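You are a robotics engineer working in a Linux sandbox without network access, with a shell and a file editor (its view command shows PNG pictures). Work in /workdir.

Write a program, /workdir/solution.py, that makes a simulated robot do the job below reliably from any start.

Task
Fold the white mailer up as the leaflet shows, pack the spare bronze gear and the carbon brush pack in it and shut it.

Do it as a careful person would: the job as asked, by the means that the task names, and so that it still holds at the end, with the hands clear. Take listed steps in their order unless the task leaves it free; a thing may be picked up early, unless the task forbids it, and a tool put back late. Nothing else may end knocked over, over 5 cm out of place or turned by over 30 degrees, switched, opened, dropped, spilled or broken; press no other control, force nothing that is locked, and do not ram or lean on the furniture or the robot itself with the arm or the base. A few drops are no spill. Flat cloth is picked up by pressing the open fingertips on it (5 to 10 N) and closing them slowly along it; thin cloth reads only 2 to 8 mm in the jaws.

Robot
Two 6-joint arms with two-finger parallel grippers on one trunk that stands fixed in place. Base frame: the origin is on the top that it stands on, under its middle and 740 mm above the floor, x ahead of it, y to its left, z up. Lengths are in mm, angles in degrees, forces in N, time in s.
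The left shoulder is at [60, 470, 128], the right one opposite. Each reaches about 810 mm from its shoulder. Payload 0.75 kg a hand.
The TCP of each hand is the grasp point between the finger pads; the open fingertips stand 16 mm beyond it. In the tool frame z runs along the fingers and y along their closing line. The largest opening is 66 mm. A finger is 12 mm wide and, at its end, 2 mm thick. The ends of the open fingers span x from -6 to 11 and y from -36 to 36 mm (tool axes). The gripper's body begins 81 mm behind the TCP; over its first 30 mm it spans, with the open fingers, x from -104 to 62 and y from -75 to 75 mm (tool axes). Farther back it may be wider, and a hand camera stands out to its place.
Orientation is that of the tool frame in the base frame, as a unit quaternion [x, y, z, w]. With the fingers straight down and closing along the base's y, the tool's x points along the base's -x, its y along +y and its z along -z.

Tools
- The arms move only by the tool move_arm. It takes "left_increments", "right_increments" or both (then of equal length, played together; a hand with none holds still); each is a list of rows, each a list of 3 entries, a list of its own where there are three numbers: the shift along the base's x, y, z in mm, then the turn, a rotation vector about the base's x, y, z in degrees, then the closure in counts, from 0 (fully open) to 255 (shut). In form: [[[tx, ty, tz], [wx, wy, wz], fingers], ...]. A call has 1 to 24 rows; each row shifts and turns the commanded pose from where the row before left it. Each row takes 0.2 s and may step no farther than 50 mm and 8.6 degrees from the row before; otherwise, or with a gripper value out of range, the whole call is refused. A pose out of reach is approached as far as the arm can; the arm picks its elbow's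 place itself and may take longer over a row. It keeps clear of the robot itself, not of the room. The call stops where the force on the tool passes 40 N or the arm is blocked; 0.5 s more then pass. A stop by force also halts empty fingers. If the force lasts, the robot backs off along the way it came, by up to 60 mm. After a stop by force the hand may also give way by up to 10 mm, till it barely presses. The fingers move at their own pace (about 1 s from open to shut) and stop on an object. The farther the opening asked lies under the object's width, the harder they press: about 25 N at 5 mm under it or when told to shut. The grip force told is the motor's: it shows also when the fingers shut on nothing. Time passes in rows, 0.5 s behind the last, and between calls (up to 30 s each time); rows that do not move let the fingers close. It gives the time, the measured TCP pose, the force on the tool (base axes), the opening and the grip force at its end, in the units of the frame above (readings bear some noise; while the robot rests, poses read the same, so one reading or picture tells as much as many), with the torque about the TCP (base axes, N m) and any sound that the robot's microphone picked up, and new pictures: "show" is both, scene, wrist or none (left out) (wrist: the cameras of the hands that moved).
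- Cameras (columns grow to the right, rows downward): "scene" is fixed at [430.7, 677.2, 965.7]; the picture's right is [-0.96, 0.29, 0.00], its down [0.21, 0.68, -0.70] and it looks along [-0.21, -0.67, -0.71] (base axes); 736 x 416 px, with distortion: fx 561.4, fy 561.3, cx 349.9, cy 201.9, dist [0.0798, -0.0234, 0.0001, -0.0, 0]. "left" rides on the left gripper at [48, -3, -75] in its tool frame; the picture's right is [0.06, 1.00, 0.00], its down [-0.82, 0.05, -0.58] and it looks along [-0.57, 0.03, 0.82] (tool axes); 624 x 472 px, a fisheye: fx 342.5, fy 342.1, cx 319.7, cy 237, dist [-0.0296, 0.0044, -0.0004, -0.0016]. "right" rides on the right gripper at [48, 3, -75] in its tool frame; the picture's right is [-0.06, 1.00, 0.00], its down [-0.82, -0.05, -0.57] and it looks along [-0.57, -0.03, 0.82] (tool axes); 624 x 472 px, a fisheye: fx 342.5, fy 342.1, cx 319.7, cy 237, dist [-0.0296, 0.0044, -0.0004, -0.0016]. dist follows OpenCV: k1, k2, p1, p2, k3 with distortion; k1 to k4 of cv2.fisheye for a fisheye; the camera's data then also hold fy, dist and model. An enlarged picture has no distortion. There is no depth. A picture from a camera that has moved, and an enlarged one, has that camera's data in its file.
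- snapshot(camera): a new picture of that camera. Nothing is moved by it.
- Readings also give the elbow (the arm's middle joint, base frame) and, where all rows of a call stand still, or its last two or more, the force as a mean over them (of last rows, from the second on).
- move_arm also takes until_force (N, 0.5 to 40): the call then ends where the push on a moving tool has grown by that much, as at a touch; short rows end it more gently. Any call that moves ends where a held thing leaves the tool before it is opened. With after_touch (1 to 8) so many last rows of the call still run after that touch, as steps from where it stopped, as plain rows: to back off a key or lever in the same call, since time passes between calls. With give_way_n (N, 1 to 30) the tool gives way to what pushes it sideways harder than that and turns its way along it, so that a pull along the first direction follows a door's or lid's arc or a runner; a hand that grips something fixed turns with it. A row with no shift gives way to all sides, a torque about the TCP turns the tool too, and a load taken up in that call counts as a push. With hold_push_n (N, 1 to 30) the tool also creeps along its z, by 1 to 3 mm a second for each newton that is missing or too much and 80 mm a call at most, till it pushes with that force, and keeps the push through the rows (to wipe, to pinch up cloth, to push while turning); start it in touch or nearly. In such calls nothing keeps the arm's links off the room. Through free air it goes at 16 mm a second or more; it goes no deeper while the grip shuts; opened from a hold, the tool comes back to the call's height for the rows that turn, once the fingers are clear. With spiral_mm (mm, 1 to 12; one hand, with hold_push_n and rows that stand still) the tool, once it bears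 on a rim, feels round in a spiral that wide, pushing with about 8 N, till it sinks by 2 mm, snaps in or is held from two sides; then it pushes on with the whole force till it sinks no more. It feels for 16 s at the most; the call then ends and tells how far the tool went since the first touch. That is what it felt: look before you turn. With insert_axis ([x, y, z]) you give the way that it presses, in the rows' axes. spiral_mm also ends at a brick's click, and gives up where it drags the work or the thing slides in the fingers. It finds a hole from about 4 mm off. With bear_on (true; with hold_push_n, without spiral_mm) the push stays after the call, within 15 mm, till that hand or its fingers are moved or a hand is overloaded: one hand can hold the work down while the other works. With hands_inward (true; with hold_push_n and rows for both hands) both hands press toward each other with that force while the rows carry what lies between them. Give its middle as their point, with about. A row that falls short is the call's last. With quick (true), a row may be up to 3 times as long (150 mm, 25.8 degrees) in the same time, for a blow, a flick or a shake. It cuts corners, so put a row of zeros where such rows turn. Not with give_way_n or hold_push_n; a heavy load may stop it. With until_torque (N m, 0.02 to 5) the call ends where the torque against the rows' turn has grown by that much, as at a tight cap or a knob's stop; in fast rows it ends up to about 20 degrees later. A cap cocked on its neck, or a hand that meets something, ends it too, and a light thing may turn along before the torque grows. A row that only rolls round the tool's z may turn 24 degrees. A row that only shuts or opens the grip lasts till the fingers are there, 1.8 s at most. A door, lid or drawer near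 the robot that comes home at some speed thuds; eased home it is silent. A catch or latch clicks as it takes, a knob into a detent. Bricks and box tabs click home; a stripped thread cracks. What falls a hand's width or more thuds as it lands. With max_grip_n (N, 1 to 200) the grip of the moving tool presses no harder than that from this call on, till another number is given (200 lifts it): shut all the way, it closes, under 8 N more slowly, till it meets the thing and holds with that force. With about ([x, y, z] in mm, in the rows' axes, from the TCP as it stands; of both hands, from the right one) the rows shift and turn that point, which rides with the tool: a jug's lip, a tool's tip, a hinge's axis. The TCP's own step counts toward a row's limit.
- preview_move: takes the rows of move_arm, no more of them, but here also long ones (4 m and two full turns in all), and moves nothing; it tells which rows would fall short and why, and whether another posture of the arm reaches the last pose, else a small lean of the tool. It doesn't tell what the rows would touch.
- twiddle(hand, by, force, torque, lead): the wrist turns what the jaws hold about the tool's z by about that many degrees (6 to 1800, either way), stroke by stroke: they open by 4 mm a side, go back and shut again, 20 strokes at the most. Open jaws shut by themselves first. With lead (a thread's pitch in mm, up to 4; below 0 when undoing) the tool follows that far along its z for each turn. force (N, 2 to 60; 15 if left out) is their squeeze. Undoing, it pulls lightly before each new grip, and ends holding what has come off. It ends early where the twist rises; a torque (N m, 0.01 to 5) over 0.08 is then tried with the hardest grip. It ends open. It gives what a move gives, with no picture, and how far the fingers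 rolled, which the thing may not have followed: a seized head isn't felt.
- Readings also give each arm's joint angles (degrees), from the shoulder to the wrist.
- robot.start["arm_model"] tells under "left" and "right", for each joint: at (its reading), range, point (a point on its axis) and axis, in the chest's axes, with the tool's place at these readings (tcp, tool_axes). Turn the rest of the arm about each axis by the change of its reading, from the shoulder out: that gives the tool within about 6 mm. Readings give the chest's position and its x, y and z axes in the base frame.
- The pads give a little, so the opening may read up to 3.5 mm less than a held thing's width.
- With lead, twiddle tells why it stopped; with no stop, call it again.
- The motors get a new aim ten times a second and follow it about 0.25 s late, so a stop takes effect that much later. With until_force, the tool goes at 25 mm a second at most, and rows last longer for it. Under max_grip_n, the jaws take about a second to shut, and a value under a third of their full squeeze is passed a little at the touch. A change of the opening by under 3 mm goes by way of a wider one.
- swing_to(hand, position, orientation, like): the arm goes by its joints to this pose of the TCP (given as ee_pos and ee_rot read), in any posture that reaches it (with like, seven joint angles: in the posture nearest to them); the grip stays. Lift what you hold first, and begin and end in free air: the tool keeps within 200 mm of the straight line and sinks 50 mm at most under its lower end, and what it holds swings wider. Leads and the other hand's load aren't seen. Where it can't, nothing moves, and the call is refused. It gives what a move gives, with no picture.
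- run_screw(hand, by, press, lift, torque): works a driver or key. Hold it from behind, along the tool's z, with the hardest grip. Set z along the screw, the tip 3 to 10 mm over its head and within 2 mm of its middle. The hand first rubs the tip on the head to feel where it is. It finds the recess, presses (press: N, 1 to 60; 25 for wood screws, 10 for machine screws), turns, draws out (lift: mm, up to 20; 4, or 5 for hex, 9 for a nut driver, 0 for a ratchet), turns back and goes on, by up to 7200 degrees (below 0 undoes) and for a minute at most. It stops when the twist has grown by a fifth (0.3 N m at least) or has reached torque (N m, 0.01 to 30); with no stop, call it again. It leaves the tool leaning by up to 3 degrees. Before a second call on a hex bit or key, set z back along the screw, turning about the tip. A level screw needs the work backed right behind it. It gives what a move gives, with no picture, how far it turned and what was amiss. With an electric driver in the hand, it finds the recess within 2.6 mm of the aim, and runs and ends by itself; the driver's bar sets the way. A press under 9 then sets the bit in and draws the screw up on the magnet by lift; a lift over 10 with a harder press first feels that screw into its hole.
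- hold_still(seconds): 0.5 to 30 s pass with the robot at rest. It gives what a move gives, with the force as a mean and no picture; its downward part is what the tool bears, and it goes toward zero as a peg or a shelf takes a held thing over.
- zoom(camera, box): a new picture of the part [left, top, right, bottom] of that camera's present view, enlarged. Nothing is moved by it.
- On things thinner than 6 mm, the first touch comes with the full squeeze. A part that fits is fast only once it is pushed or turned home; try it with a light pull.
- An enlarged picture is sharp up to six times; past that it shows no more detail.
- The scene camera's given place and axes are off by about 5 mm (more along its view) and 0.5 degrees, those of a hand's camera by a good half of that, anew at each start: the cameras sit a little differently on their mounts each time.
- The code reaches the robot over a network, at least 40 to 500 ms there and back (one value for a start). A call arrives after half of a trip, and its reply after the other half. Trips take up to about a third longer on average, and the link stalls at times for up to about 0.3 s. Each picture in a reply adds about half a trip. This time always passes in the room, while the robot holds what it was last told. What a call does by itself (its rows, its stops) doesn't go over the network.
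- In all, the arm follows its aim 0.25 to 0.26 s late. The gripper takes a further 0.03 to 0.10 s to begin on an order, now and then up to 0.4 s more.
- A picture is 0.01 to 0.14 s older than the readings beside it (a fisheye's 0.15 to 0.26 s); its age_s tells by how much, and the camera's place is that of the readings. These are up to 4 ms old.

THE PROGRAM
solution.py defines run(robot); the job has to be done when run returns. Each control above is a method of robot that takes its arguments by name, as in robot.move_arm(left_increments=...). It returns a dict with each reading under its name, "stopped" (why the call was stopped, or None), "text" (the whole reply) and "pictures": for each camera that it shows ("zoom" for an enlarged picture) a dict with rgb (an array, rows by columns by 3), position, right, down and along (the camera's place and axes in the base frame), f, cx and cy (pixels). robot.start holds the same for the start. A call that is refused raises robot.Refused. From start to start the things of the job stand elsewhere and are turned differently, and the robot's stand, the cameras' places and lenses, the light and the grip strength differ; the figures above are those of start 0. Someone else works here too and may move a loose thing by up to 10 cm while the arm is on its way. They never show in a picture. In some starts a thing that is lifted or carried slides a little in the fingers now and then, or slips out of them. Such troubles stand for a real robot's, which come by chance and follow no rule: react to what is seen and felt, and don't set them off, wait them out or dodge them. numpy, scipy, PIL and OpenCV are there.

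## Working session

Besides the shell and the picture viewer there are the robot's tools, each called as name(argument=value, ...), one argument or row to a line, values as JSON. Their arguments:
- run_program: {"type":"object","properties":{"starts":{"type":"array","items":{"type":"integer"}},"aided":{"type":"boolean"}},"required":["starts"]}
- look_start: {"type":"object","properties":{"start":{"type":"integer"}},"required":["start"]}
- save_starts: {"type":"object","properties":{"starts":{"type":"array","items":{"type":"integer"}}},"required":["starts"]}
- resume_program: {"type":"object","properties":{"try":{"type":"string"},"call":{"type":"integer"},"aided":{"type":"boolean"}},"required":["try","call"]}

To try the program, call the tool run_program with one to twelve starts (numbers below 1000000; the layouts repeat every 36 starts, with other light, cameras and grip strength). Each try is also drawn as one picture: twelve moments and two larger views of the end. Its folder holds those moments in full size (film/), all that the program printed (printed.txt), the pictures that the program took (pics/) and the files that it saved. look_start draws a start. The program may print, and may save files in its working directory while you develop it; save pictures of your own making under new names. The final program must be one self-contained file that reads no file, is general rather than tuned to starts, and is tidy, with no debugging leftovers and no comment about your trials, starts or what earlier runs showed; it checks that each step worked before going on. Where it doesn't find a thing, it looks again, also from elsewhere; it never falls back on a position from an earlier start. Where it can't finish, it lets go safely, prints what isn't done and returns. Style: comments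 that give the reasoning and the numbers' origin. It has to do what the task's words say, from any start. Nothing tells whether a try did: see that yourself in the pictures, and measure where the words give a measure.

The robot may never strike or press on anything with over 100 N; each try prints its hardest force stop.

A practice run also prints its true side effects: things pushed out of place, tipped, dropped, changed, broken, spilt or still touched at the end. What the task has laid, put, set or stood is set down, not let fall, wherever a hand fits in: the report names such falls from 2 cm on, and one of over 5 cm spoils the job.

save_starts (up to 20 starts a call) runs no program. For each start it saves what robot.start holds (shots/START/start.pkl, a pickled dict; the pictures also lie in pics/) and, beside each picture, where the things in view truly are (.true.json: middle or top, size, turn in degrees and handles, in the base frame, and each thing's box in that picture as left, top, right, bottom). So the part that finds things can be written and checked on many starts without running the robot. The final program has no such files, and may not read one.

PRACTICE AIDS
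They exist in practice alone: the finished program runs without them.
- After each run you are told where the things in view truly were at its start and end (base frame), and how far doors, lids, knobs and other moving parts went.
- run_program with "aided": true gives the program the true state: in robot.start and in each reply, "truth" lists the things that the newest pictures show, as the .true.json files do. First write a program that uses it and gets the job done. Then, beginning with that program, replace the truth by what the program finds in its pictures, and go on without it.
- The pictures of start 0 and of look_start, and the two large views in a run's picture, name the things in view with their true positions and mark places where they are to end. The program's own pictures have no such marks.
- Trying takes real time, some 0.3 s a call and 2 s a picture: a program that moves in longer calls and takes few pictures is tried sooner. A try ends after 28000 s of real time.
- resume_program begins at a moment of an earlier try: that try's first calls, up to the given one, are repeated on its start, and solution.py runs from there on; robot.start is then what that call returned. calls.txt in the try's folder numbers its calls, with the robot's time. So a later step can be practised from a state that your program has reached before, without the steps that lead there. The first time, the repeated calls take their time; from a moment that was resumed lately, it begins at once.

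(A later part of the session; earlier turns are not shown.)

View /tmp/a.png

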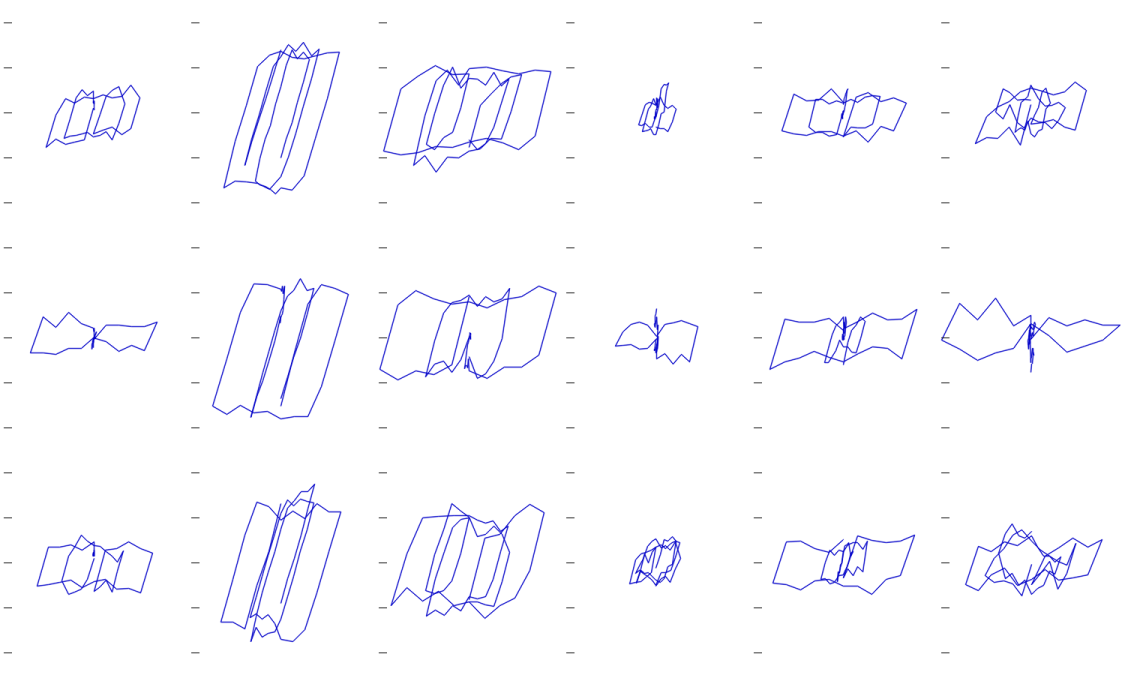

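```bash
cd /workdir; ls; wc -l src/* dev/*
```

```text
dev
geo.py
pics
runs
sheet.py
shots
solution.py
src
start0
   85 src/10_geometry.py
   76 src/20_mailer.py
  111 src/30_arm.py
  216 src/40_tracker.py
   94 src/50_rig.py
   32 dev/base0.py
   68 dev/base1.py
    8 dev/build.py
   17 dev/cam.py
   11 dev/common.py
   74 dev/debug.py
   17 dev/e1.py
   19 dev/e2.py
   36 dev/errfit.py
   67 dev/fitcam.py
   29 dev/kin.py
    3 dev/last.sh
   41 dev/model.py
   12 dev/mont.py
 1016 total
```

```bash
cd /workdir; cat src/10_geometry.py src/20_mailer.py src/30_arm.py
```

```text
import cv2
import numpy as np
from scipy.spatial.transform import Rotation

HANDS = ('left', 'right')
EX, EY, EZ = np.eye(3)


def unit(v):
    v = np.asarray(v, float)
    return v / np.linalg.norm(v)


def skew(a):
    return np.array([[0, -a[2], a[1]], [a[2], 0, -a[0]], [-a[1], a[0], 0]])


def turn(axis, angle):
    """Rotation matrix about a unit axis; angle in radians."""
    k = skew(axis)
    return np.eye(3) + np.sin(angle) * k + (1 - np.cos(angle)) * k @ k


def spin(axis, degrees):
    return turn(axis, np.radians(degrees))


def exp_rot(w):
    angle = np.linalg.norm(w)
    return turn(w / angle, angle) if angle > 1e-12 else np.eye(3)


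def log_rot(R):
    return Rotation.from_matrix(R).as_rotvec()


def sind(a):
    return np.sin(np.radians(a))


def cosd(a):
    return np.cos(np.radians(a))


def tool_axes(z, y):
    """Tool orientation with the fingers along z, closing as nearly as can be along y."""
    z = unit(z)
    y = unit(np.asarray(y, float) - z * np.dot(y, z))
    return np.column_stack([np.cross(y, z), y, z])


class Camera:
    """One picture with its lens model and its pose (columns of R: right, down, along)."""

    def __init__(self, data):
        self.rgb = np.asarray(data['rgb'])
        self.p = np.array(data['position'], float)
        self.R = Rotation.from_matrix(np.column_stack([data[k] for k in ('right', 'down', 'along')])).as_matrix()
        self.f = np.array([data['f'], data.get('fy', data['f'])], float)
        self.c = np.array([data['cx'], data['cy']], float)
        self.model = data.get('model')
        self.dist = data.get('dist')

    def project(self, points, pose=None):
        p, R = pose or (self.p, self.R)
        d = (np.asarray(points, float) - p) @ R
        xy, z, k = d[..., :2], d[..., 2:], self.dist
        if self.model == 'fisheye':
            r = np.linalg.norm(xy, axis=-1, keepdims=True) + 1e-9
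            t = np.arctan2(r, z)
            t2 = np.minimum(t * t, 2.5)
            xy = xy / r * t * (1 + t2 * (k[0] + t2 * (k[1] + t2 * (k[2] + t2 * k[3]))))
        else:
            xy = xy / np.maximum(z, 1e-3)
            if self.model == 'radial':
                r2 = np.minimum((xy * xy).sum(-1, keepdims=True), 2.0)
                xy = xy * (1 + r2 * (k[0] + r2 * (k[1] + r2 * k[4])))
        return xy * self.f + self.c


def sample(image, px):
    """Bilinear samples of an image at pixel places px[..., 2]; zero outside."""
    flat = np.clip(px, -1e4, 1e4).astype(np.float32).reshape(-1, px.shape[-2], 2)
    out = cv2.remap(image, flat[..., 0], flat[..., 1], cv2.INTER_LINEAR, borderMode=cv2.BORDER_CONSTANT)
    return out.reshape(px.shape[:-1] + image.shape[2:])


# ---------------------------------------------------------------- the mailer
# Mailer frame: origin under the floor's middle, u along the long side, v toward the lid, z up.
# The outline was measured on rectified pictures of the flat blank (mm).
CARD = 3.0


def make_panels():
    """name -> (parent, point on the crease, crease axis, outline, indices of the outline's sides that are no cut)."""
    def flip(points, su, sv=1):
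        return [(su * u, sv * v) for u, v in points]

    notch = [(10.6, -106.2), (9, -100.7), (4.5, -96.5)]
    corner = [(66.8, 200.7), (66.8, 230.5), (65.2, 238), (60.6, 244.8), (53.5, 249.4), (46, 251)]
    ear = [(80, 52), (120.3, 52), (124.3, 56), (124.3, 88), (99.6, 102.8), (80, 104)]
    wing = [(72, 109), (80, 110), (88, 113.5), (95, 118), (103.8, 126.3), (112, 136.5), (120, 149), (120, 176),
            (72, 193.6)]
    panels = {
        'floor': (None, (0, 0), (1, 0), [(83.3, 49), (-83.3, 49), (-83.3, -49), (83.3, -49)], (0, 1, 2, 3)),
        'front': ('floor', (0, -49), (-1, 0), [(80, -49), (-80, -49), (-80, -106.2)] + flip(notch, -1)
                  + [(0, -95.5)] + notch[::-1] + [(80, -106.2)], (0, 1, 10)),
        'back': ('floor', (0, 49), (1, 0), [(79.7, 49), (79.7, 107), (-79.7, 107), (-79.7, 49)], (0, 1, 2, 3)),
        'lid': ('back', (0, 107), (1, 0), [(72, 107), (72, 200.7), (-72, 200.7), (-72, 107)], (0, 1, 2, 3)),
        'flap': ('lid', (0, 200.7), (1, 0), corner + flip(corner, -1)[::-1], (11,)),
    }
    for s, k in ((1, '+'), (-1, '-')):
        axis = (0, -s)
        panels.update({
            'front ear' + k: ('front', (80 * s, 0), axis, flip(ear, s, -1), (5,)),
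            'back ear' + k: ('back', (80 * s, 0), axis, flip(ear, s), (5,)),
            'outer' + k: ('floor', (83.3 * s, 0), axis,
                          flip([(83.3, 50), (83.3, -50), (141.3, -50), (141.3, 50)], s), (0, 2)),
            'top' + k: ('outer' + k, (141.3 * s, 0), axis,
                        flip([(141.3, 45.7), (141.3, -45.7), (148.1, -45.4), (148.1, 45.4)], s), (0, 2)),
            'inner' + k: ('top' + k, (148.1 * s, 0), axis,
                          flip([(148.1, 45.4), (148.1, -45.4), (202.7, -42.7), (202.7, -11), (202.7, 11),
                                (202.7, 42.7)], s), (0, 3)),
            'wing' + k: ('lid', (71.6 * s, 0), axis, flip(wing, s), (8,)),
        })
    return {name: (parent, np.array([*at, CARD / 2]), np.array([*axis, 0.0]), np.array(outline, float), joined)
            for name, (parent, at, axis, outline, joined) in panels.items()}


PANELS = make_panels()
HINGES = list(PANELS)[1:]
SLOTS = [np.array([(73.9 * s, 10.9), (78.4 * s, 10.9), (78.4 * s, -10.9), (73.9 * s, -10.9)]) for s in (1, -1)]


def panel_poses(angles):
    """name -> (R, t) that carries a point of the flat blank to its place at these crease angles (degrees)."""
    poses = {'floor': (np.eye(3), np.zeros(3))}
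    for name in HINGES:
        parent, at, axis = PANELS[name][:3]
        Rp, tp = poses[parent]
        R = spin(axis, angles.get(name, 0.0))
        poses[name] = (Rp @ R, Rp @ (at - R @ at) + tp)
    return poses


def outline_samples(outline, skip=(), hole=False, gap=4.0):
    """Rows (u, v, outward normal) every few mm along an outline."""
    after = np.roll(outline, -1, 0)
    sense = np.sign(np.sum(outline[:, 0] * after[:, 1] - outline[:, 1] * after[:, 0])) * (-1 if hole else 1)
    rows = []
    for i, (a, b) in enumerate(zip(outline, after)):
        length = np.linalg.norm(b - a)
        if i not in skip and length >= gap:
            n = int(length / gap)
            rows += [[*(a + (b - a) * (k + .5) / n), sense * (b - a)[1] / length, -sense * (b - a)[0] / length]
                     for k in range(n)]
    return np.array(rows).reshape(-1, 4)


CUT_EDGES = {name: outline_samples(panel[3], panel[4]) for name, panel in PANELS.items()}
CUT_EDGES['floor'] = np.vstack([outline_samples(slot, hole=True) for slot in SLOTS])


# ---------------------------------------------------------------- the arms
JOINTS = [0, 1, 3, 4, 5, 6]                 # of the seven readings; the third joint is fixed
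TIP = np.array([2.5, 0.0, 16.0])            # middle of the shut fingertips in the tool frame
# Measured on slow to-and-fro moves: a joint trails its command by its dead band, and sags with its load.
DEAD_BAND = np.radians([0.2, 0.68, 0.43, 0.2, 0.22, 0.22])
SAG = np.radians([0.0, -0.14, -0.14, -0.7, -0.1, 0.0])          # per N m
# An arm's calibration: joint zero errors (6), bending per N m at joints 2 to 5 (4), camera mount (3 + 3).
ARM_MEAN = np.r_[np.zeros(6), np.radians([0, -0.3, 0.1, 0.3]), np.zeros(6)]
ARM_SPREAD = np.r_[np.radians([1, 1.5, 1.5, 2.5, 2, 2.5]), np.radians([.08, .12, .4, .3]), [2.5] * 3,
                   np.radians([.25] * 3)]
JOINT_PLAY = np.radians([0.07, 0.07, 0.1, 0.15, 0.15, 0.15])    # what the calibration leaves unexplained


class Arm:
    """Kinematics of one arm, with what is known of its errors and of its commanded pose."""

    def __init__(self, start, hand):
        model = start['arm_model'][hand]
        chest = np.array(start['chest position'], float)
        self.hand = hand
        self.at = np.radians(np.array(model['at'])[JOINTS])
        self.limits = np.radians(np.array(model['range'])[JOINTS])
        self.points = np.array(model['point'])[JOINTS] + chest
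        self.axes = np.array([unit(a) for a in np.array(model['axis'])[JOINTS]])
        self.tcp = np.array(model['tcp']) + chest
        self.tool = Rotation.from_matrix(np.array(model['tool_axes']).T).as_matrix()
        self.calibration = ARM_MEAN.copy()
        self.read(start)
        self.command = self.forward(self.q + SAG * self.load(self.q))[:2]
        self.aim = self.q.copy()            # joint angles last asked for
        self.side = np.zeros(6)             # which edge of its dead band each joint stands on
        self.grip = 0

    def read(self, reply):
        # The pose is told more finely than the joint angles, so the angles are refined from it.
        q = np.radians(np.array(reply[self.hand + '_joint angles'])[JOINTS])
        p = np.array(reply[self.hand + '_ee_pos'], float)
        R = Rotation.from_quat(reply[self.hand + '_ee_rot']).as_matrix()
        p0, R0, J = self.forward(q)[:3]
        J = J * np.array([1, 1, 1, 150, 150, 150])[:, None]
        self.q = q + np.linalg.solve(J.T @ J + 2500 * np.eye(6), J.T @ np.r_[p - p0, 150 * log_rot(R @ R0.T)])
        self.reading = (p, R)
        self.width = reply[self.hand + '_width']
        self.force = np.array(reply[self.hand + '_force'], float)

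    def forward(self, q):
        """TCP, tool axes, Jacobian, joint axes and joint points at these angles."""
        R, t, axes, points = np.eye(3), np.zeros(3), np.empty((6, 3)), np.empty((6, 3))
        for i in range(6):
            axes[i], points[i] = R @ self.axes[i], R @ self.points[i] + t
            R = R @ turn(self.axes[i], q[i] - self.at[i])
            t = points[i] - R @ self.points[i]
        p = R @ self.tcp + t
        return p, R @ self.tool, np.vstack([np.cross(axes, p - points).T, axes.T]), axes, points

    def load(self, q):
        """Gravity torque on each joint (N m), from rough link masses."""
        p, R, _, axes, at = self.forward(q)
        mass = np.array([0, 0.8, 0.32, 0.41, 0.12, 0.6])
        centre = np.array([at[0], .3 * at[1] + .7 * at[2], .5 * (at[2] + at[3]), .3 * at[3] + .7 * at[4], at[5],
                           p + R @ [-15, 0, -85]])
        beyond = np.cumsum(mass[::-1])[::-1]
        lever = np.cumsum((mass[:, None] * centre)[::-1], 0)[::-1] - beyond[:, None] * at
        return -9.81e-3 * (lever[:, 1] * axes[:, 0] - lever[:, 0] * axes[:, 1])

    def error(self, q, calibration=None):
        """True joint angles less the motors' readings."""
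        c = self.calibration if calibration is None else calibration
        return c[:6] + np.r_[0, c[6:10], 0] * self.load(q)

    def pose(self, q=None):
        """True place of the fingertips' middle and true tool axes."""
        q = self.q if q is None else q
        p, R = self.forward(q + self.error(q))[:2]
        return p + R @ TIP, R

    def solve(self, tip, R, q):
        """Motor angles near q that truly put the fingertips there; None where out of reach."""
        p, error = tip - R @ TIP, self.error(q)
        q = q.copy()
        for i in range(40):
            p0, R0, J = self.forward(q + error)[:3]
            J = J * np.array([1, 1, 1, 200, 200, 200])[:, None]
            miss = np.r_[p - p0, 200 * log_rot(R @ R0.T)]
            if i > 1 and np.abs(miss).max() < 0.05:
                inside = np.all(q > self.limits[:, 0] + .02) and np.all(q < self.limits[:, 1] - .02)
                return q if inside else None
            step = np.linalg.solve(J.T @ J + 4 * np.eye(6), J.T @ miss)
            q += step * min(1.0, 0.3 / (np.abs(step).max() + 1e-12))
            if i % 4 == 0:
                error = self.error(q)
        return None

    def row(self, q, grip):
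        """The row of move_arm that brings the motors to q: the command leads by the dead band and the sag."""
        self.side = np.clip(self.side + (q - self.aim) / np.radians(0.08), -1, 1)
        self.aim, self.grip = q, grip
        p, R = self.forward(q + DEAD_BAND * self.side + SAG * self.load(q))[:2]
        shift, twist = p - self.command[0], np.degrees(log_rot(R @ self.command[1].T))
        share = min(1.0, 49.5 / (np.linalg.norm(shift) + 1e-9), 8.5 / (np.linalg.norm(twist) + 1e-9))
        self.command = (self.command[0] + share * shift, exp_rot(share * np.radians(twist)) @ self.command[1])
        return [(share * shift).tolist(), (share * twist).tolist(), int(round(grip))]

    def trim(self, gain):
        """In free air the readings tell where the command lies; it is never told."""
        p, R = self.forward(self.q + DEAD_BAND * self.side + SAG * self.load(self.q))[:2]
        p0, R0 = self.command
        self.command = (p0 + gain * (p - p0), exp_rot(gain * log_rot(R @ R0.T)) @ R0)
        self.aim = self.q.copy()
```

```bash
cd /workdir; cat src/40_tracker.py src/50_rig.py
```

```text
# ---------------------------------------------------------------- seeing
# One Kalman filter holds the mailer's place (x, y, yaw), its creases, both arms' calibration and the
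# scene camera's error. Every picture is matched against the mailer's cut edges.
PLACE = slice(0, 3)
CREASES = slice(3, 3 + len(HINGES))
ARM_STATE = {'left': slice(19, 35), 'right': slice(35, 51)}
SCENE_STATE = slice(51, 57)
STATES = 57


class Tracker:
    def __init__(self, arms):
        self.arms = arms
        self.x = np.zeros(STATES)
        spread = np.zeros(STATES)
        for hand in HANDS:
            self.x[ARM_STATE[hand]], spread[ARM_STATE[hand]] = ARM_MEAN, ARM_SPREAD
        spread[SCENE_STATE] = np.r_[[6.0] * 3, np.radians([0.5] * 3)]
        self.P = np.diag(spread ** 2)
        self.loosen(CREASES, 1e-3)

    def loosen(self, index, spread):
        """Forget what is known of some states, down to this spread."""
        index = np.arange(STATES)[index]
        self.P[index, :] = self.P[:, index] = 0
        self.P[index, index] = np.square(spread)

    def put(self, x, y, yaw, mm, degrees):
        self.x[PLACE] = x, y, yaw
        self.loosen(PLACE, [mm, mm, np.radians(degrees)])

    def may_have_slid(self, mm, degrees):
        self.P[PLACE, PLACE] += np.diag(np.square([mm, mm, np.radians(degrees)]))

    def expect(self, spread, **angles):
        for name, angle in angles.items():
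            i = CREASES.start + HINGES.index(name)
            self.x[i] = angle
            self.loosen([i], spread)

    def frame(self, x=None):
        x = self.x if x is None else x
        return turn(EZ, x[2]), np.array([x[0], x[1], 0.0])

    def angles(self, x=None):
        return dict(zip(HINGES, (self.x if x is None else x)[CREASES]))

    def camera_pose(self, cam, source, x=None):
        """True pose of a picture's camera; states beyond the filter's own are this picture's joint play."""
        x = self.x if x is None else x
        if source == 'scene':
            return cam.p + x[SCENE_STATE][:3], exp_rot(x[SCENE_STATE][3:]) @ cam.R
        arm, c = self.arms[source], x[ARM_STATE[source]]
        play = x[STATES:] if len(x) > STATES else 0.0
        p0, R0 = arm.forward(cam.q)[:2]
        p, R = arm.forward(cam.q + arm.error(cam.q, c) + play)[:2]
        return p + R @ (R0.T @ (cam.p - p0) + c[10:13]), R @ exp_rot(c[13:]) @ R0.T @ cam.R

    def camera_twists(self, cam, source, x):
        """Shift (about the origin) and turn of the camera for a unit change of each state."""
        out = np.zeros((len(x), 6))
        p = self.camera_pose(cam, source, x)[0]
        if source == 'scene':
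            mount, first = np.eye(3), SCENE_STATE.start
        else:
            arm, first = self.arms[source], ARM_STATE[source].start
            _, mount, _, axes, points = arm.forward(cam.q + arm.error(cam.q, x[ARM_STATE[source]]))
            joints = np.c_[np.cross(points, axes), axes]
            out[first:first + 6] = out[STATES:] = joints
            out[first + 6:first + 10] = (joints * arm.load(cam.q)[:, None])[1:5]
            first += 10
        out[first:first + 3, :3] = mount.T
        out[first + 3:first + 6] = np.c_[np.cross(p, mount.T), mount.T]
        return out

    def edges(self, x, eye):
        """The cut edges that can be seen from a point: places, tangents, outward normals, state Jacobians."""
        M, origin = self.frame(x)
        poses = {n: (M @ R, M @ t + origin) for n, (R, t) in panel_poses(self.angles(x)).items()}
        points, normals, faces, owner = [], [], [], []
        for i, (name, (R, t)) in enumerate(poses.items()):
            e = CUT_EDGES[name]
            height = CARD if (R.T @ (eye - t))[2] > CARD / 2 else 0.0       # of the face toward the camera
            points.append(np.c_[e[:, :2], np.full(len(e), height)] @ R.T + t)
            normals.append(e[:, 2:] @ R[:, :2].T)
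            faces.append(np.tile(R[:, 2], (len(e), 1)))
            owner += [i] * len(e)
        points, normals, faces, owner = np.vstack(points), np.vstack(normals), np.vstack(faces), np.array(owner)
        ray = eye - points
        seen = np.abs((ray * faces).sum(1)) > 0.15 * np.linalg.norm(ray, axis=1)
        for i, (name, (R, t)) in enumerate(poses.items()):
            local, to_eye = (points - t) @ R, ray @ R
            along = (CARD / 2 - local[:, 2]) / np.where(np.abs(to_eye[:, 2]) < 1e-6, 1e-6, to_eye[:, 2])
            hit = local[:, :2] + along[:, None] * to_eye[:, :2]
            seen &= ~((owner != i) & (along > 0) & (along < 1) & (sample(*panel_mask(name, hit)) > 0))
        J = np.zeros((len(points), 3, CREASES.stop))
        J[:, 0, 0] = J[:, 1, 1] = 1
        J[:, :, 2] = np.cross(EZ, points - origin)
        for i, name in enumerate(PANELS):
            while name != 'floor':
                parent, at, axis = PANELS[name][:3]
                R, t = poses[name]
                J[owner == i, :, CREASES.start + HINGES.index(name)] = np.radians(
                    np.cross(R @ axis, points[owner == i] - R @ at - t))
                name = parent
        return points[seen], np.cross(normals, faces)[seen], normals[seen], J[seen]

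    def linearise(self, cam, source, x):
        """Pixel places and pixel normals of the visible edges, and how the states shift them along these."""
        pose = self.camera_pose(cam, source, x)
        points, tangents, normals, J = self.edges(x, pose[0])
        px = cam.project(points, pose)
        D = np.stack([cam.project(points + .1 * e, pose) - px for e in np.eye(3)], -1) / .1
        across = np.einsum('nij,nj->ni', D, tangents)[:, ::-1] * [1, -1]
        across /= np.linalg.norm(across, axis=1, keepdims=True) + 1e-9
        g = np.einsum('ni,nij->nj', across, D)
        sense = np.sign((g * normals).sum(1))[:, None]
        across, g = across * sense, g * sense
        H = -np.c_[g, np.cross(points, g)] @ self.camera_twists(cam, source, x).T
        H[:, :CREASES.stop] = np.einsum('nj,njk->nk', g, J)
        inside = (px > 0).all(1) & (px < cam.rgb.shape[1::-1]).all(1) & ((points - pose[0]) @ pose[1][:, 2] > 15)
        return px[inside], across[inside], H[inside]

    def match(self, cam, source, seed=0):
        """Fit the states to one picture. Returns (edge points that agree, edge points in view, x, P)."""
        light, clear = edge_images(cam.rgb)
        x0, P0 = self.x, self.P
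        if source != 'scene':
            x0 = np.r_[x0, np.zeros(6)]
            P0 = np.block([[P0, np.zeros((STATES, 6))], [np.zeros((6, STATES)), np.diag(JOINT_PLAY ** 2)]])
        values, vectors = np.linalg.eigh(P0 / np.outer(*[np.sqrt(np.diag(P0))] * 2))
        root = np.sqrt(np.diag(P0))[:, None] * vectors * np.sqrt(np.maximum(values, 0))
        # y is the change of the states in units of their spread, so its prior is the unit normal.
        y, rng = np.zeros(len(x0)), np.random.default_rng(seed)
        px, across, H = self.linearise(cam, source, x0)
        if len(px) < 15:
            return 0, 0, self.x, self.P
        reach = 2.5 * np.percentile(np.linalg.norm(H @ root, axis=1), 90)
        while reach > 8:
            # Too unsure for nearest-edge matching: try many likely states against the blurred picture.
            G = H @ root
            _, size, modes = np.linalg.svd(G, full_matrices=False)
            size = size[:8] / np.sqrt(len(px))
            tries = rng.normal(size=(2500, len(size))) * np.minimum(1.2, reach / 2.5 / size) @ modes[:len(size)]
            tries[0] = 0
            s = np.arange(-int(2 * reach), int(2 * reach) + 1.0)
            gain = step_profiles(cv2.GaussianBlur(light, (0, 0), reach / 14), clear, px, across, s, reach / 8)
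            shift = np.clip(np.rint(tries @ G.T - s[0]), 0, len(s) - 1).astype(int)
            score = np.clip(gain, -.1, .3)[np.arange(len(px)), shift].sum(1) - .3 * ((y + tries) ** 2).sum(1)
            y = y + tries[np.argmax(score)]
            px, across, H = self.linearise(cam, source, x0 + root @ y)
            if len(px) < 15:
                return 0, 0, self.x, self.P
            reach *= 0.55
        for reach in (8, 6, 4, 3, 2):
            s = np.arange(-reach - 1, reach + 1.1, .5)
            gain = step_profiles(light, clear, px, across, s, .5) * np.exp(-.5 * (s / reach) ** 2)
            k, i = gain[:, 1:-1].argmax(1) + 1, np.arange(len(px))
            a, b, c = gain[i, k - 1], gain[i, k], gain[i, k + 1]
            offset = s[k] + .25 * np.clip((a - c) / (a - 2 * b + c - 1e-9), -2, 2)
            in_view = sample(clear, px) > .9
            found = in_view & (b > .04)
            G, r, step = (H @ root)[found], offset[found], np.zeros(len(y))
            for _ in range(6):
                # Neighbouring points err together, so each counts as good to 1.5 px only.
                w = 1 / (1 + ((r - G @ step) / (.15 * reach + .2)) ** 2) / 1.5 ** 2
                A = G.T @ (G * w[:, None]) + np.eye(len(y))
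                step = np.linalg.solve(A, G.T @ (w * r) - y)
            y = y + step
            agree = int((np.abs(r - G @ step) < 1).sum())
            if reach > 2:
                px, across, H = self.linearise(cam, source, x0 + root @ y)
                if len(px) < 15:
                    return 0, 0, self.x, self.P
        P = root @ np.linalg.solve(A, root.T)
        return agree, int(in_view.sum()), (x0 + root @ y)[:STATES], P[:STATES, :STATES]

    def update(self, cam, source, share=0.6):
        """Take a picture in if enough of the edges in view agree with it."""
        agree, in_view, x, P = max((self.match(cam, source, seed) for seed in range(2)), key=lambda m: m[0])
        good = agree >= max(15, share * in_view)
        if good:
            self.x, self.P = x, P + 1e-12 * np.eye(STATES)
            for hand in HANDS:
                self.arms[hand].calibration = x[ARM_STATE[hand]]
        debug_match(self, cam, source, agree, in_view, good, x)  # DEV
        return good


MASK_ORIGIN = np.array([-215.0, -115.0])    # a corner beyond the flat blank; the masks have 1 px per mm
MASKS = {}
for _name, _panel in PANELS.items():
    MASKS[_name] = cv2.fillPoly(np.zeros((376, 431), np.uint8), [np.rint(_panel[3] - MASK_ORIGIN).astype(np.int32)], 1)


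def panel_mask(name, points):
    return MASKS[name], points - MASK_ORIGIN


def edge_images(rgb):
    """The weakest colour channel (only white card is bright in it), and where the black robot isn't."""
    light = rgb.min(2).astype(np.float32)
    dark = (rgb.max(2) < 0.3 * np.percentile(light, 97)).astype(np.uint8)
    dark = cv2.dilate(cv2.morphologyEx(dark, cv2.MORPH_OPEN, np.ones((9, 9))), np.ones((7, 7)))
    clear = np.zeros_like(light)
    clear[3:-3, 3:-3] = 1 - dark[3:-3, 3:-3]
    return np.log(cv2.GaussianBlur(light, (0, 0), 0.7) + 20), clear


def step_profiles(light, clear, px, across, s, half):
    """How much the picture darkens outward, at offsets s along each edge point's normal."""
    inner = px[:, None] + (s - half)[None, :, None] * across[:, None]
    outer = px[:, None] + (s + half)[None, :, None] * across[:, None]
    return (sample(light, inner) - sample(light, outer)) * sample(clear, inner) * sample(clear, outer)


# ---------------------------------------------------------------- moving
OPEN, SHUT = 0, 255


class Trouble(Exception):
    """A step can't be done or didn't work."""


class Rig:
    """Moves the hands along paths given in the mailer's frame, and takes pictures into the tracker."""

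    def __init__(self, robot):
        self.robot, self.reply = robot, robot.start
        self.arms = {hand: Arm(robot.start, hand) for hand in HANDS}
        self.tracker = Tracker(self.arms)
        self.goal = {hand: arm.pose() for hand, arm in self.arms.items()}     # last asked for, base frame
        self.touching = set()

    def call(self, tool, **arguments):
        self.reply = getattr(self.robot, tool)(**arguments)
        if 'left_ee_pos' in self.reply:
            for arm in self.arms.values():
                arm.read(self.reply)
        debug_call(self, tool)  # DEV
        return self.reply

    def local(self, hand):
        """Where a hand truly is, in the mailer's frame."""
        (M, origin), (tip, R) = self.tracker.frame(), self.arms[hand].pose()
        return M.T @ (tip - origin), M.T @ R

    def move(self, paths, step=30.0, touch=(), frame=None, **options):
        """paths: hand -> list of (fingertips, tool axes[, grip]), equally long and passed together.

        step is the longest shift of a row; touch names the hands that end up pressing on something.
        """
        M, origin = frame or self.tracker.frame()
        paths = {hand: path if isinstance(path, list) else [path] for hand, path in paths.items()}
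        plan = {hand: [] for hand in paths}
        at = {hand: (*self.goal[hand], self.arms[hand].grip) for hand in paths}
        count = max(map(len, paths.values()))
        for i in range(count):
            ends, rows = {}, 1.0
            for hand, path in paths.items():
                tip, R, *grip = path[min(i, len(path) - 1)]
                tip, R = origin + M @ np.asarray(tip, float), M @ R
                ends[hand] = (tip, R, grip[0] if grip else at[hand][2])
                rows = max(rows, np.linalg.norm(tip - at[hand][0]) / step,
                           np.degrees(np.linalg.norm(log_rot(R @ at[hand][1].T))) / min(7.0, 0.7 * step))
            rows = int(np.ceil(rows - 1e-6))
            shares = list(np.arange(1, rows + 1) / rows)
            if i == count - 1 and step > 12 and rows > 1:
                shares[-1:] = [1 - 0.3 / rows, 1.0]                 # ease out, or the joints overshoot
            for hand, (tip, R, grip) in ends.items():
                tip0, R0, grip0 = at[hand]
                w = log_rot(R @ R0.T)
                plan[hand] += [(tip0 + t * (tip - tip0), exp_rot(t * w) @ R0, grip) for t in shares]
            at = ends
        for hand, steps in plan.items():
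            q = self.arms[hand].aim
            for i, (tip, R, grip) in enumerate(steps):
                q = self.arms[hand].solve(tip, R, q)
                if q is None:
                    raise Trouble(f'the {hand} hand cannot reach {np.round(tip)}')
                steps[i] = (q, grip)
        total = len(next(iter(plan.values())))
        for first in range(0, total, 24):
            rows = {hand + '_increments': [self.arms[hand].row(*s) for s in steps[first:first + 24]]
                    for hand, steps in plan.items()}
            reply = self.call('move_arm', **rows, **options)
            if reply['stopped'] or any('out of reach' in key for key in reply):
                for hand in paths:
                    arm = self.arms[hand]
                    arm.command, arm.aim, arm.side = arm.reading, arm.q.copy(), np.zeros(6)
                    self.goal[hand] = arm.pose()
                debug_move(self, paths)  # DEV
                return False
        for hand in paths:
            self.goal[hand] = at[hand][:2]
            if hand not in touch:
                self.arms[hand].trim(0.6)
        debug_move(self, paths)  # DEV
        return True

    def picture(self, source):
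        cam = Camera(self.call('snapshot', camera=source)['pictures'][source])
        if source != 'scene':
            cam.q = self.arms[source].q.copy()
        return cam

    def look(self, *sources, share=0.6):
        return [self.tracker.update(self.picture(source), source, share) for source in sources]
```

```bash
cd /workdir; cat dev/debug.py dev/common.py dev/e2.py dev/build.py dev/last.sh dev/mont.py
```

```text
# ---------------------------------------------------------------- DEV harness
import pickle, os, traceback
np.set_printoptions(precision=1, suppress=True, linewidth=170)
DBG = dict(calls=0, truth={}, fresh=set(), n=0)
def log(*a):
    with open('log.txt', 'a') as f: print(*a, file=f)
SHORT = {'front wall': 'front', 'back wall': 'back', 'lid': 'lid', 'tuck flap': 'flap'}
for _k, _s in (('right', '+'), ('left', '-')):
    SHORT.update({_k + ' front ear': 'front ear' + _s, _k + ' back ear': 'back ear' + _s, _k + ' outer wall': 'outer' + _s,
                  _k + ' wall top': 'top' + _s, _k + ' inner wall': 'inner' + _s, _k + ' lid wing': 'wing' + _s})
def abbr(n): return n.replace('front ear', 'fe').replace('back ear', 'be').replace('outer', 'o').replace('inner', 'i').replace('top', 't').replace('wing', 'w')
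def debug_call(rig, tool):
    DBG['calls'] += 1; DBG['clock'] = rig.reply.get('clock', DBG.get('clock'))
    DBG['fresh'] = set()
    for t in rig.reply.get('truth', []):
        DBG['truth'][t['name']] = t; DBG['fresh'].add(t['name'])
    for l in rig.reply['text'].split('\n'):
        if not l.startswith(('clock', 'left_', 'right_', 'chest', 'left joints', 'right joints', 'stops so far')) and 'times; it has' not in l and l.strip() not in ('', 'taken'):
            log('   !', l[:200])
def truth_line():
    o = []
    for n in DBG['truth']:
        t = DBG['truth'][n]
        if n not in DBG['fresh']: continue
        if n == 'white mailer': o.insert(0, f"M({t['centre'][0]:.0f},{t['centre'][1]:.0f},{t['centre'][2]:.0f}) y{t['yaw']:.0f} t{t['tilt']}")
        elif 'now' in t and abs(t['now']) > .9: o.append(f"{abbr(SHORT[n[13:]])}={t['now']:.0f}")
    return ' '.join(o)
def debug_move(rig, paths):
    M, c = rig.tracker.frame(); o = f"#{DBG['calls']} {DBG['clock']:.0f}s"
    for h in paths:
        a = rig.arms[h]
        o += f" {h[0].upper()}{rig.local(h)[0]} e{M.T @ (a.pose()[0] - rig.goal[h][0])} F{np.round(M.T @ a.force).astype(int)}" + (f" w{a.width}" if 0.3 < a.width < 65 else '')
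    log(o, '|', truth_line())
def debug_match(tr, cam, source, agree, in_view, good, x):
    sd = np.sqrt(np.diag(tr.P))
    log(f"#{DBG['calls']} match {source} {agree}/{in_view} {'ok' if good else 'BAD'} ({x[0]:.1f},{x[1]:.1f}) y{np.degrees(x[2]):.1f} sd{sd[:2]}",
        ' '.join(f'{abbr(n)}={a:.0f}~{s:.0f}' for n, a, s in zip(HINGES, x[CREASES], sd[CREASES]) if abs(a) > 1 or s > 1), '|', truth_line())
    im = cv2.resize(cam.rgb[:, :, ::-1], None, fx=1, fy=1)
    px = tr.linearise(cam, source, np.r_[x, np.zeros(6)] if source != 'scene' else x)[0]
    for p in px: cv2.circle(im, (int(p[0] * 16), int(p[1] * 16)), 14, (0, 0, 255), -1, cv2.LINE_AA, 4)
    cv2.imwrite(f"m{DBG['calls']:03d}_{source}.jpg", im)
def checkpoint(rig, name):
    r, rep = rig.robot, rig.reply; rig.robot = rig.reply = None
    st = dict(rig.__dict__); st['arms'] = {h: a.__dict__ for h, a in rig.arms.items()}; st['tracker'] = {k: v for k, v in rig.tracker.__dict__.items() if k != 'arms'}
    pickle.dump((st, DBG), open(f'ck_{name}.pkl', 'wb')); rig.robot, rig.reply = r, rep
    log(f"== checkpoint {name} call {DBG['calls']}")
def restore(robot, path):
    st, d = pickle.load(open(path, 'rb')); DBG.update(d)
    rig = Rig.__new__(Rig); rig.__dict__.update(st); rig.robot, rig.reply = robot, robot.start
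    rig.arms = {}
    for h in HANDS:
        a = rig.arms[h] = Arm.__new__(Arm); a.__dict__.update(st['arms'][h])
    rig.tracker = Tracker.__new__(Tracker); rig.tracker.__dict__.update(st['tracker']); rig.tracker.arms = rig.arms
    return rig
def truth_place(rig, mm=1., deg=.5):
    t = DBG['truth']['white mailer']; rig.tracker.put(t['centre'][0], t['centre'][1], np.radians(t['yaw']), mm, deg)
def see(rig, *src, w=170, at=(0, 30, 30)):
    """pictures for me: zoom on the mailer, hand cameras"""
    for s in src or ('zoom',):
        if s == 'zoom':
            if 'scene' not in DBG: DBG['scene'] = rig.call('snapshot', camera='scene')['pictures']['scene']
            c = Camera(DBG['scene']); M, o = rig.tracker.frame(); P = o + M @ np.array(at, float)
            x, y = c.project(P); r = w * 1.5 * c.f[0] / np.linalg.norm(P - c.p)
            rig.call('zoom', camera='scene', box=[int(max(0, x - r)), int(max(0, y - r * .565)), int(min(736, x + r)), int(min(416, y + r * .565))])
        else: rig.call('snapshot', camera=s)
        log(f"#{DBG['calls']} see {s} |", truth_line())
def guarded(f):
    def run(robot):
        for t in robot.start.get('truth', []): DBG['truth'][t['name']] = t
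        try: f(robot)
        except Exception: log(traceback.format_exc()[-900:]); print('EXC')
    return run
def lean(side, deg, roll=0, swing=0):
    R = tool_axes([-side * sind(deg), 0, -cosd(deg)], [0, -side, 0])
    return spin(EX, swing) @ R @ spin(EZ, roll)
def calibrate(rig):
    views = [(70, 10, 150, 0, 0, 0), (120, -20, 110, 25, 70, 0), (130, 20, 100, 30, -70, 0), (110, -60, 90, 15, 0, 20), (160, 0, 70, 25, 0, 0)]
    for u, v, z, ln, roll, sw in views:
        rig.move({h: ((s * max(u, 115), v, z), lean(s, ln, roll * s, sw), OPEN) for h, s in (('left', 1), ('right', -1))})
        rig.look('left', 'right')
    rig.look('scene')
    for h in HANDS:
        c = rig.arms[h].calibration; log(h, np.degrees(c[:10]), c[10:13], np.degrees(c[13:]))
@guarded
def run(robot):
    rig = restore(robot, '/workdir/runs/008_start32/ck_cal.pkl')
    L = lean(1, 35); R = lean(-1, 40, -90)
    rig.move({'left': ((50, 0, 20), L, SHUT), 'right': ((-212, 25, 15), R, SHUT)})
    rig.move({'left': ((50, 0, 6), L), 'right': ((-212, 25, 4), R)}, step=6)
    rig.move({'left': ((50, 0, -4), L), 'right': ((-212, 25, -3), R)}, step=3, touch=HANDS)
    z = rig.local('right')[0][2]
    rig.move({'right': ((-212, 25, z + .5), R)}, step=3, touch=HANDS)
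    rig.move({'right': ((-205, 25, z + .5), R)}, step=2, touch=HANDS)
    rig.move({'right': ((-199, 25, z + .5), R)}, step=2, touch=HANDS)
    see(rig, 'right')
    def arc(a0, a1, r0, r1):
        return [((-83.3 - r * cosd(a), 25, z + r * sind(a)), R) for a, r in zip(np.linspace(a0, a1, 5)[1:], np.linspace(r0, r1, 5)[1:])]
    rig.move({'right': arc(0, 8, 115.7, 114)}, step=4, touch=HANDS); see(rig, 'right', 'zoom')
    rig.move({'right': arc(8, 30, 114, 105)}, step=10, touch=HANDS); see(rig)
    rig.move({'right': arc(30, 60, 105, 90)}, step=10, touch=HANDS); see(rig)
    checkpoint(rig, 'a60')
    rig.move({'right': ((-200, 25, 110), R)}); see(rig, 'zoom', 'right')
import sys,glob,re
# build.py <exp.py> : dev build.   build.py final : strips '# DEV' lines
src=''.join(open(f).read() for f in sorted(glob.glob('/workdir/src/*.py')))
if sys.argv[1]=='final':
    src=''.join(l for l in src.splitlines(True) if not l.rstrip().endswith('# DEV'))
else:
    src+=open('/workdir/dev/debug.py').read()+open('/workdir/dev/common.py').read()+'\n'+open(sys.argv[1]).read()
open('/workdir/solution.py','w').write(src); compile(src,'s','exec')
#!/bin/bash
# last.sh [n lines] : tail of newest run's log
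d=$(ls -td /workdir/runs/*/ | head -1); echo $d $(date +%T); tail -n ${1:-40} $d/log.txt | cut -c1-${2:-230}
import cv2,sys,numpy as np,glob
# usage: mont.py ncols scale files...
nc=int(sys.argv[1]); sc=float(sys.argv[2]); fs=sys.argv[3:]
ims=[cv2.imread(f) for f in fs]
H=max(i.shape[0] for i in ims);W=max(i.shape[1] for i in ims)
out=[]
for f,i in zip(fs,ims):
    o=np.zeros((H,W,3),np.uint8);o[:i.shape[0],:i.shape[1]]=i
    o=cv2.resize(o,None,fx=sc,fy=sc,interpolation=cv2.INTER_AREA)
    cv2.putText(o,f.split('/')[-1][:-4],(3,14),0,0.5,(0,255,255),1);out.append(o)
while len(out)%nc: out.append(np.zeros_like(out[0]))
cv2.imwrite('/tmp/a.png',np.vstack([np.hstack(out[i:i+nc]) for i in range(0,len(out),nc)]))
```

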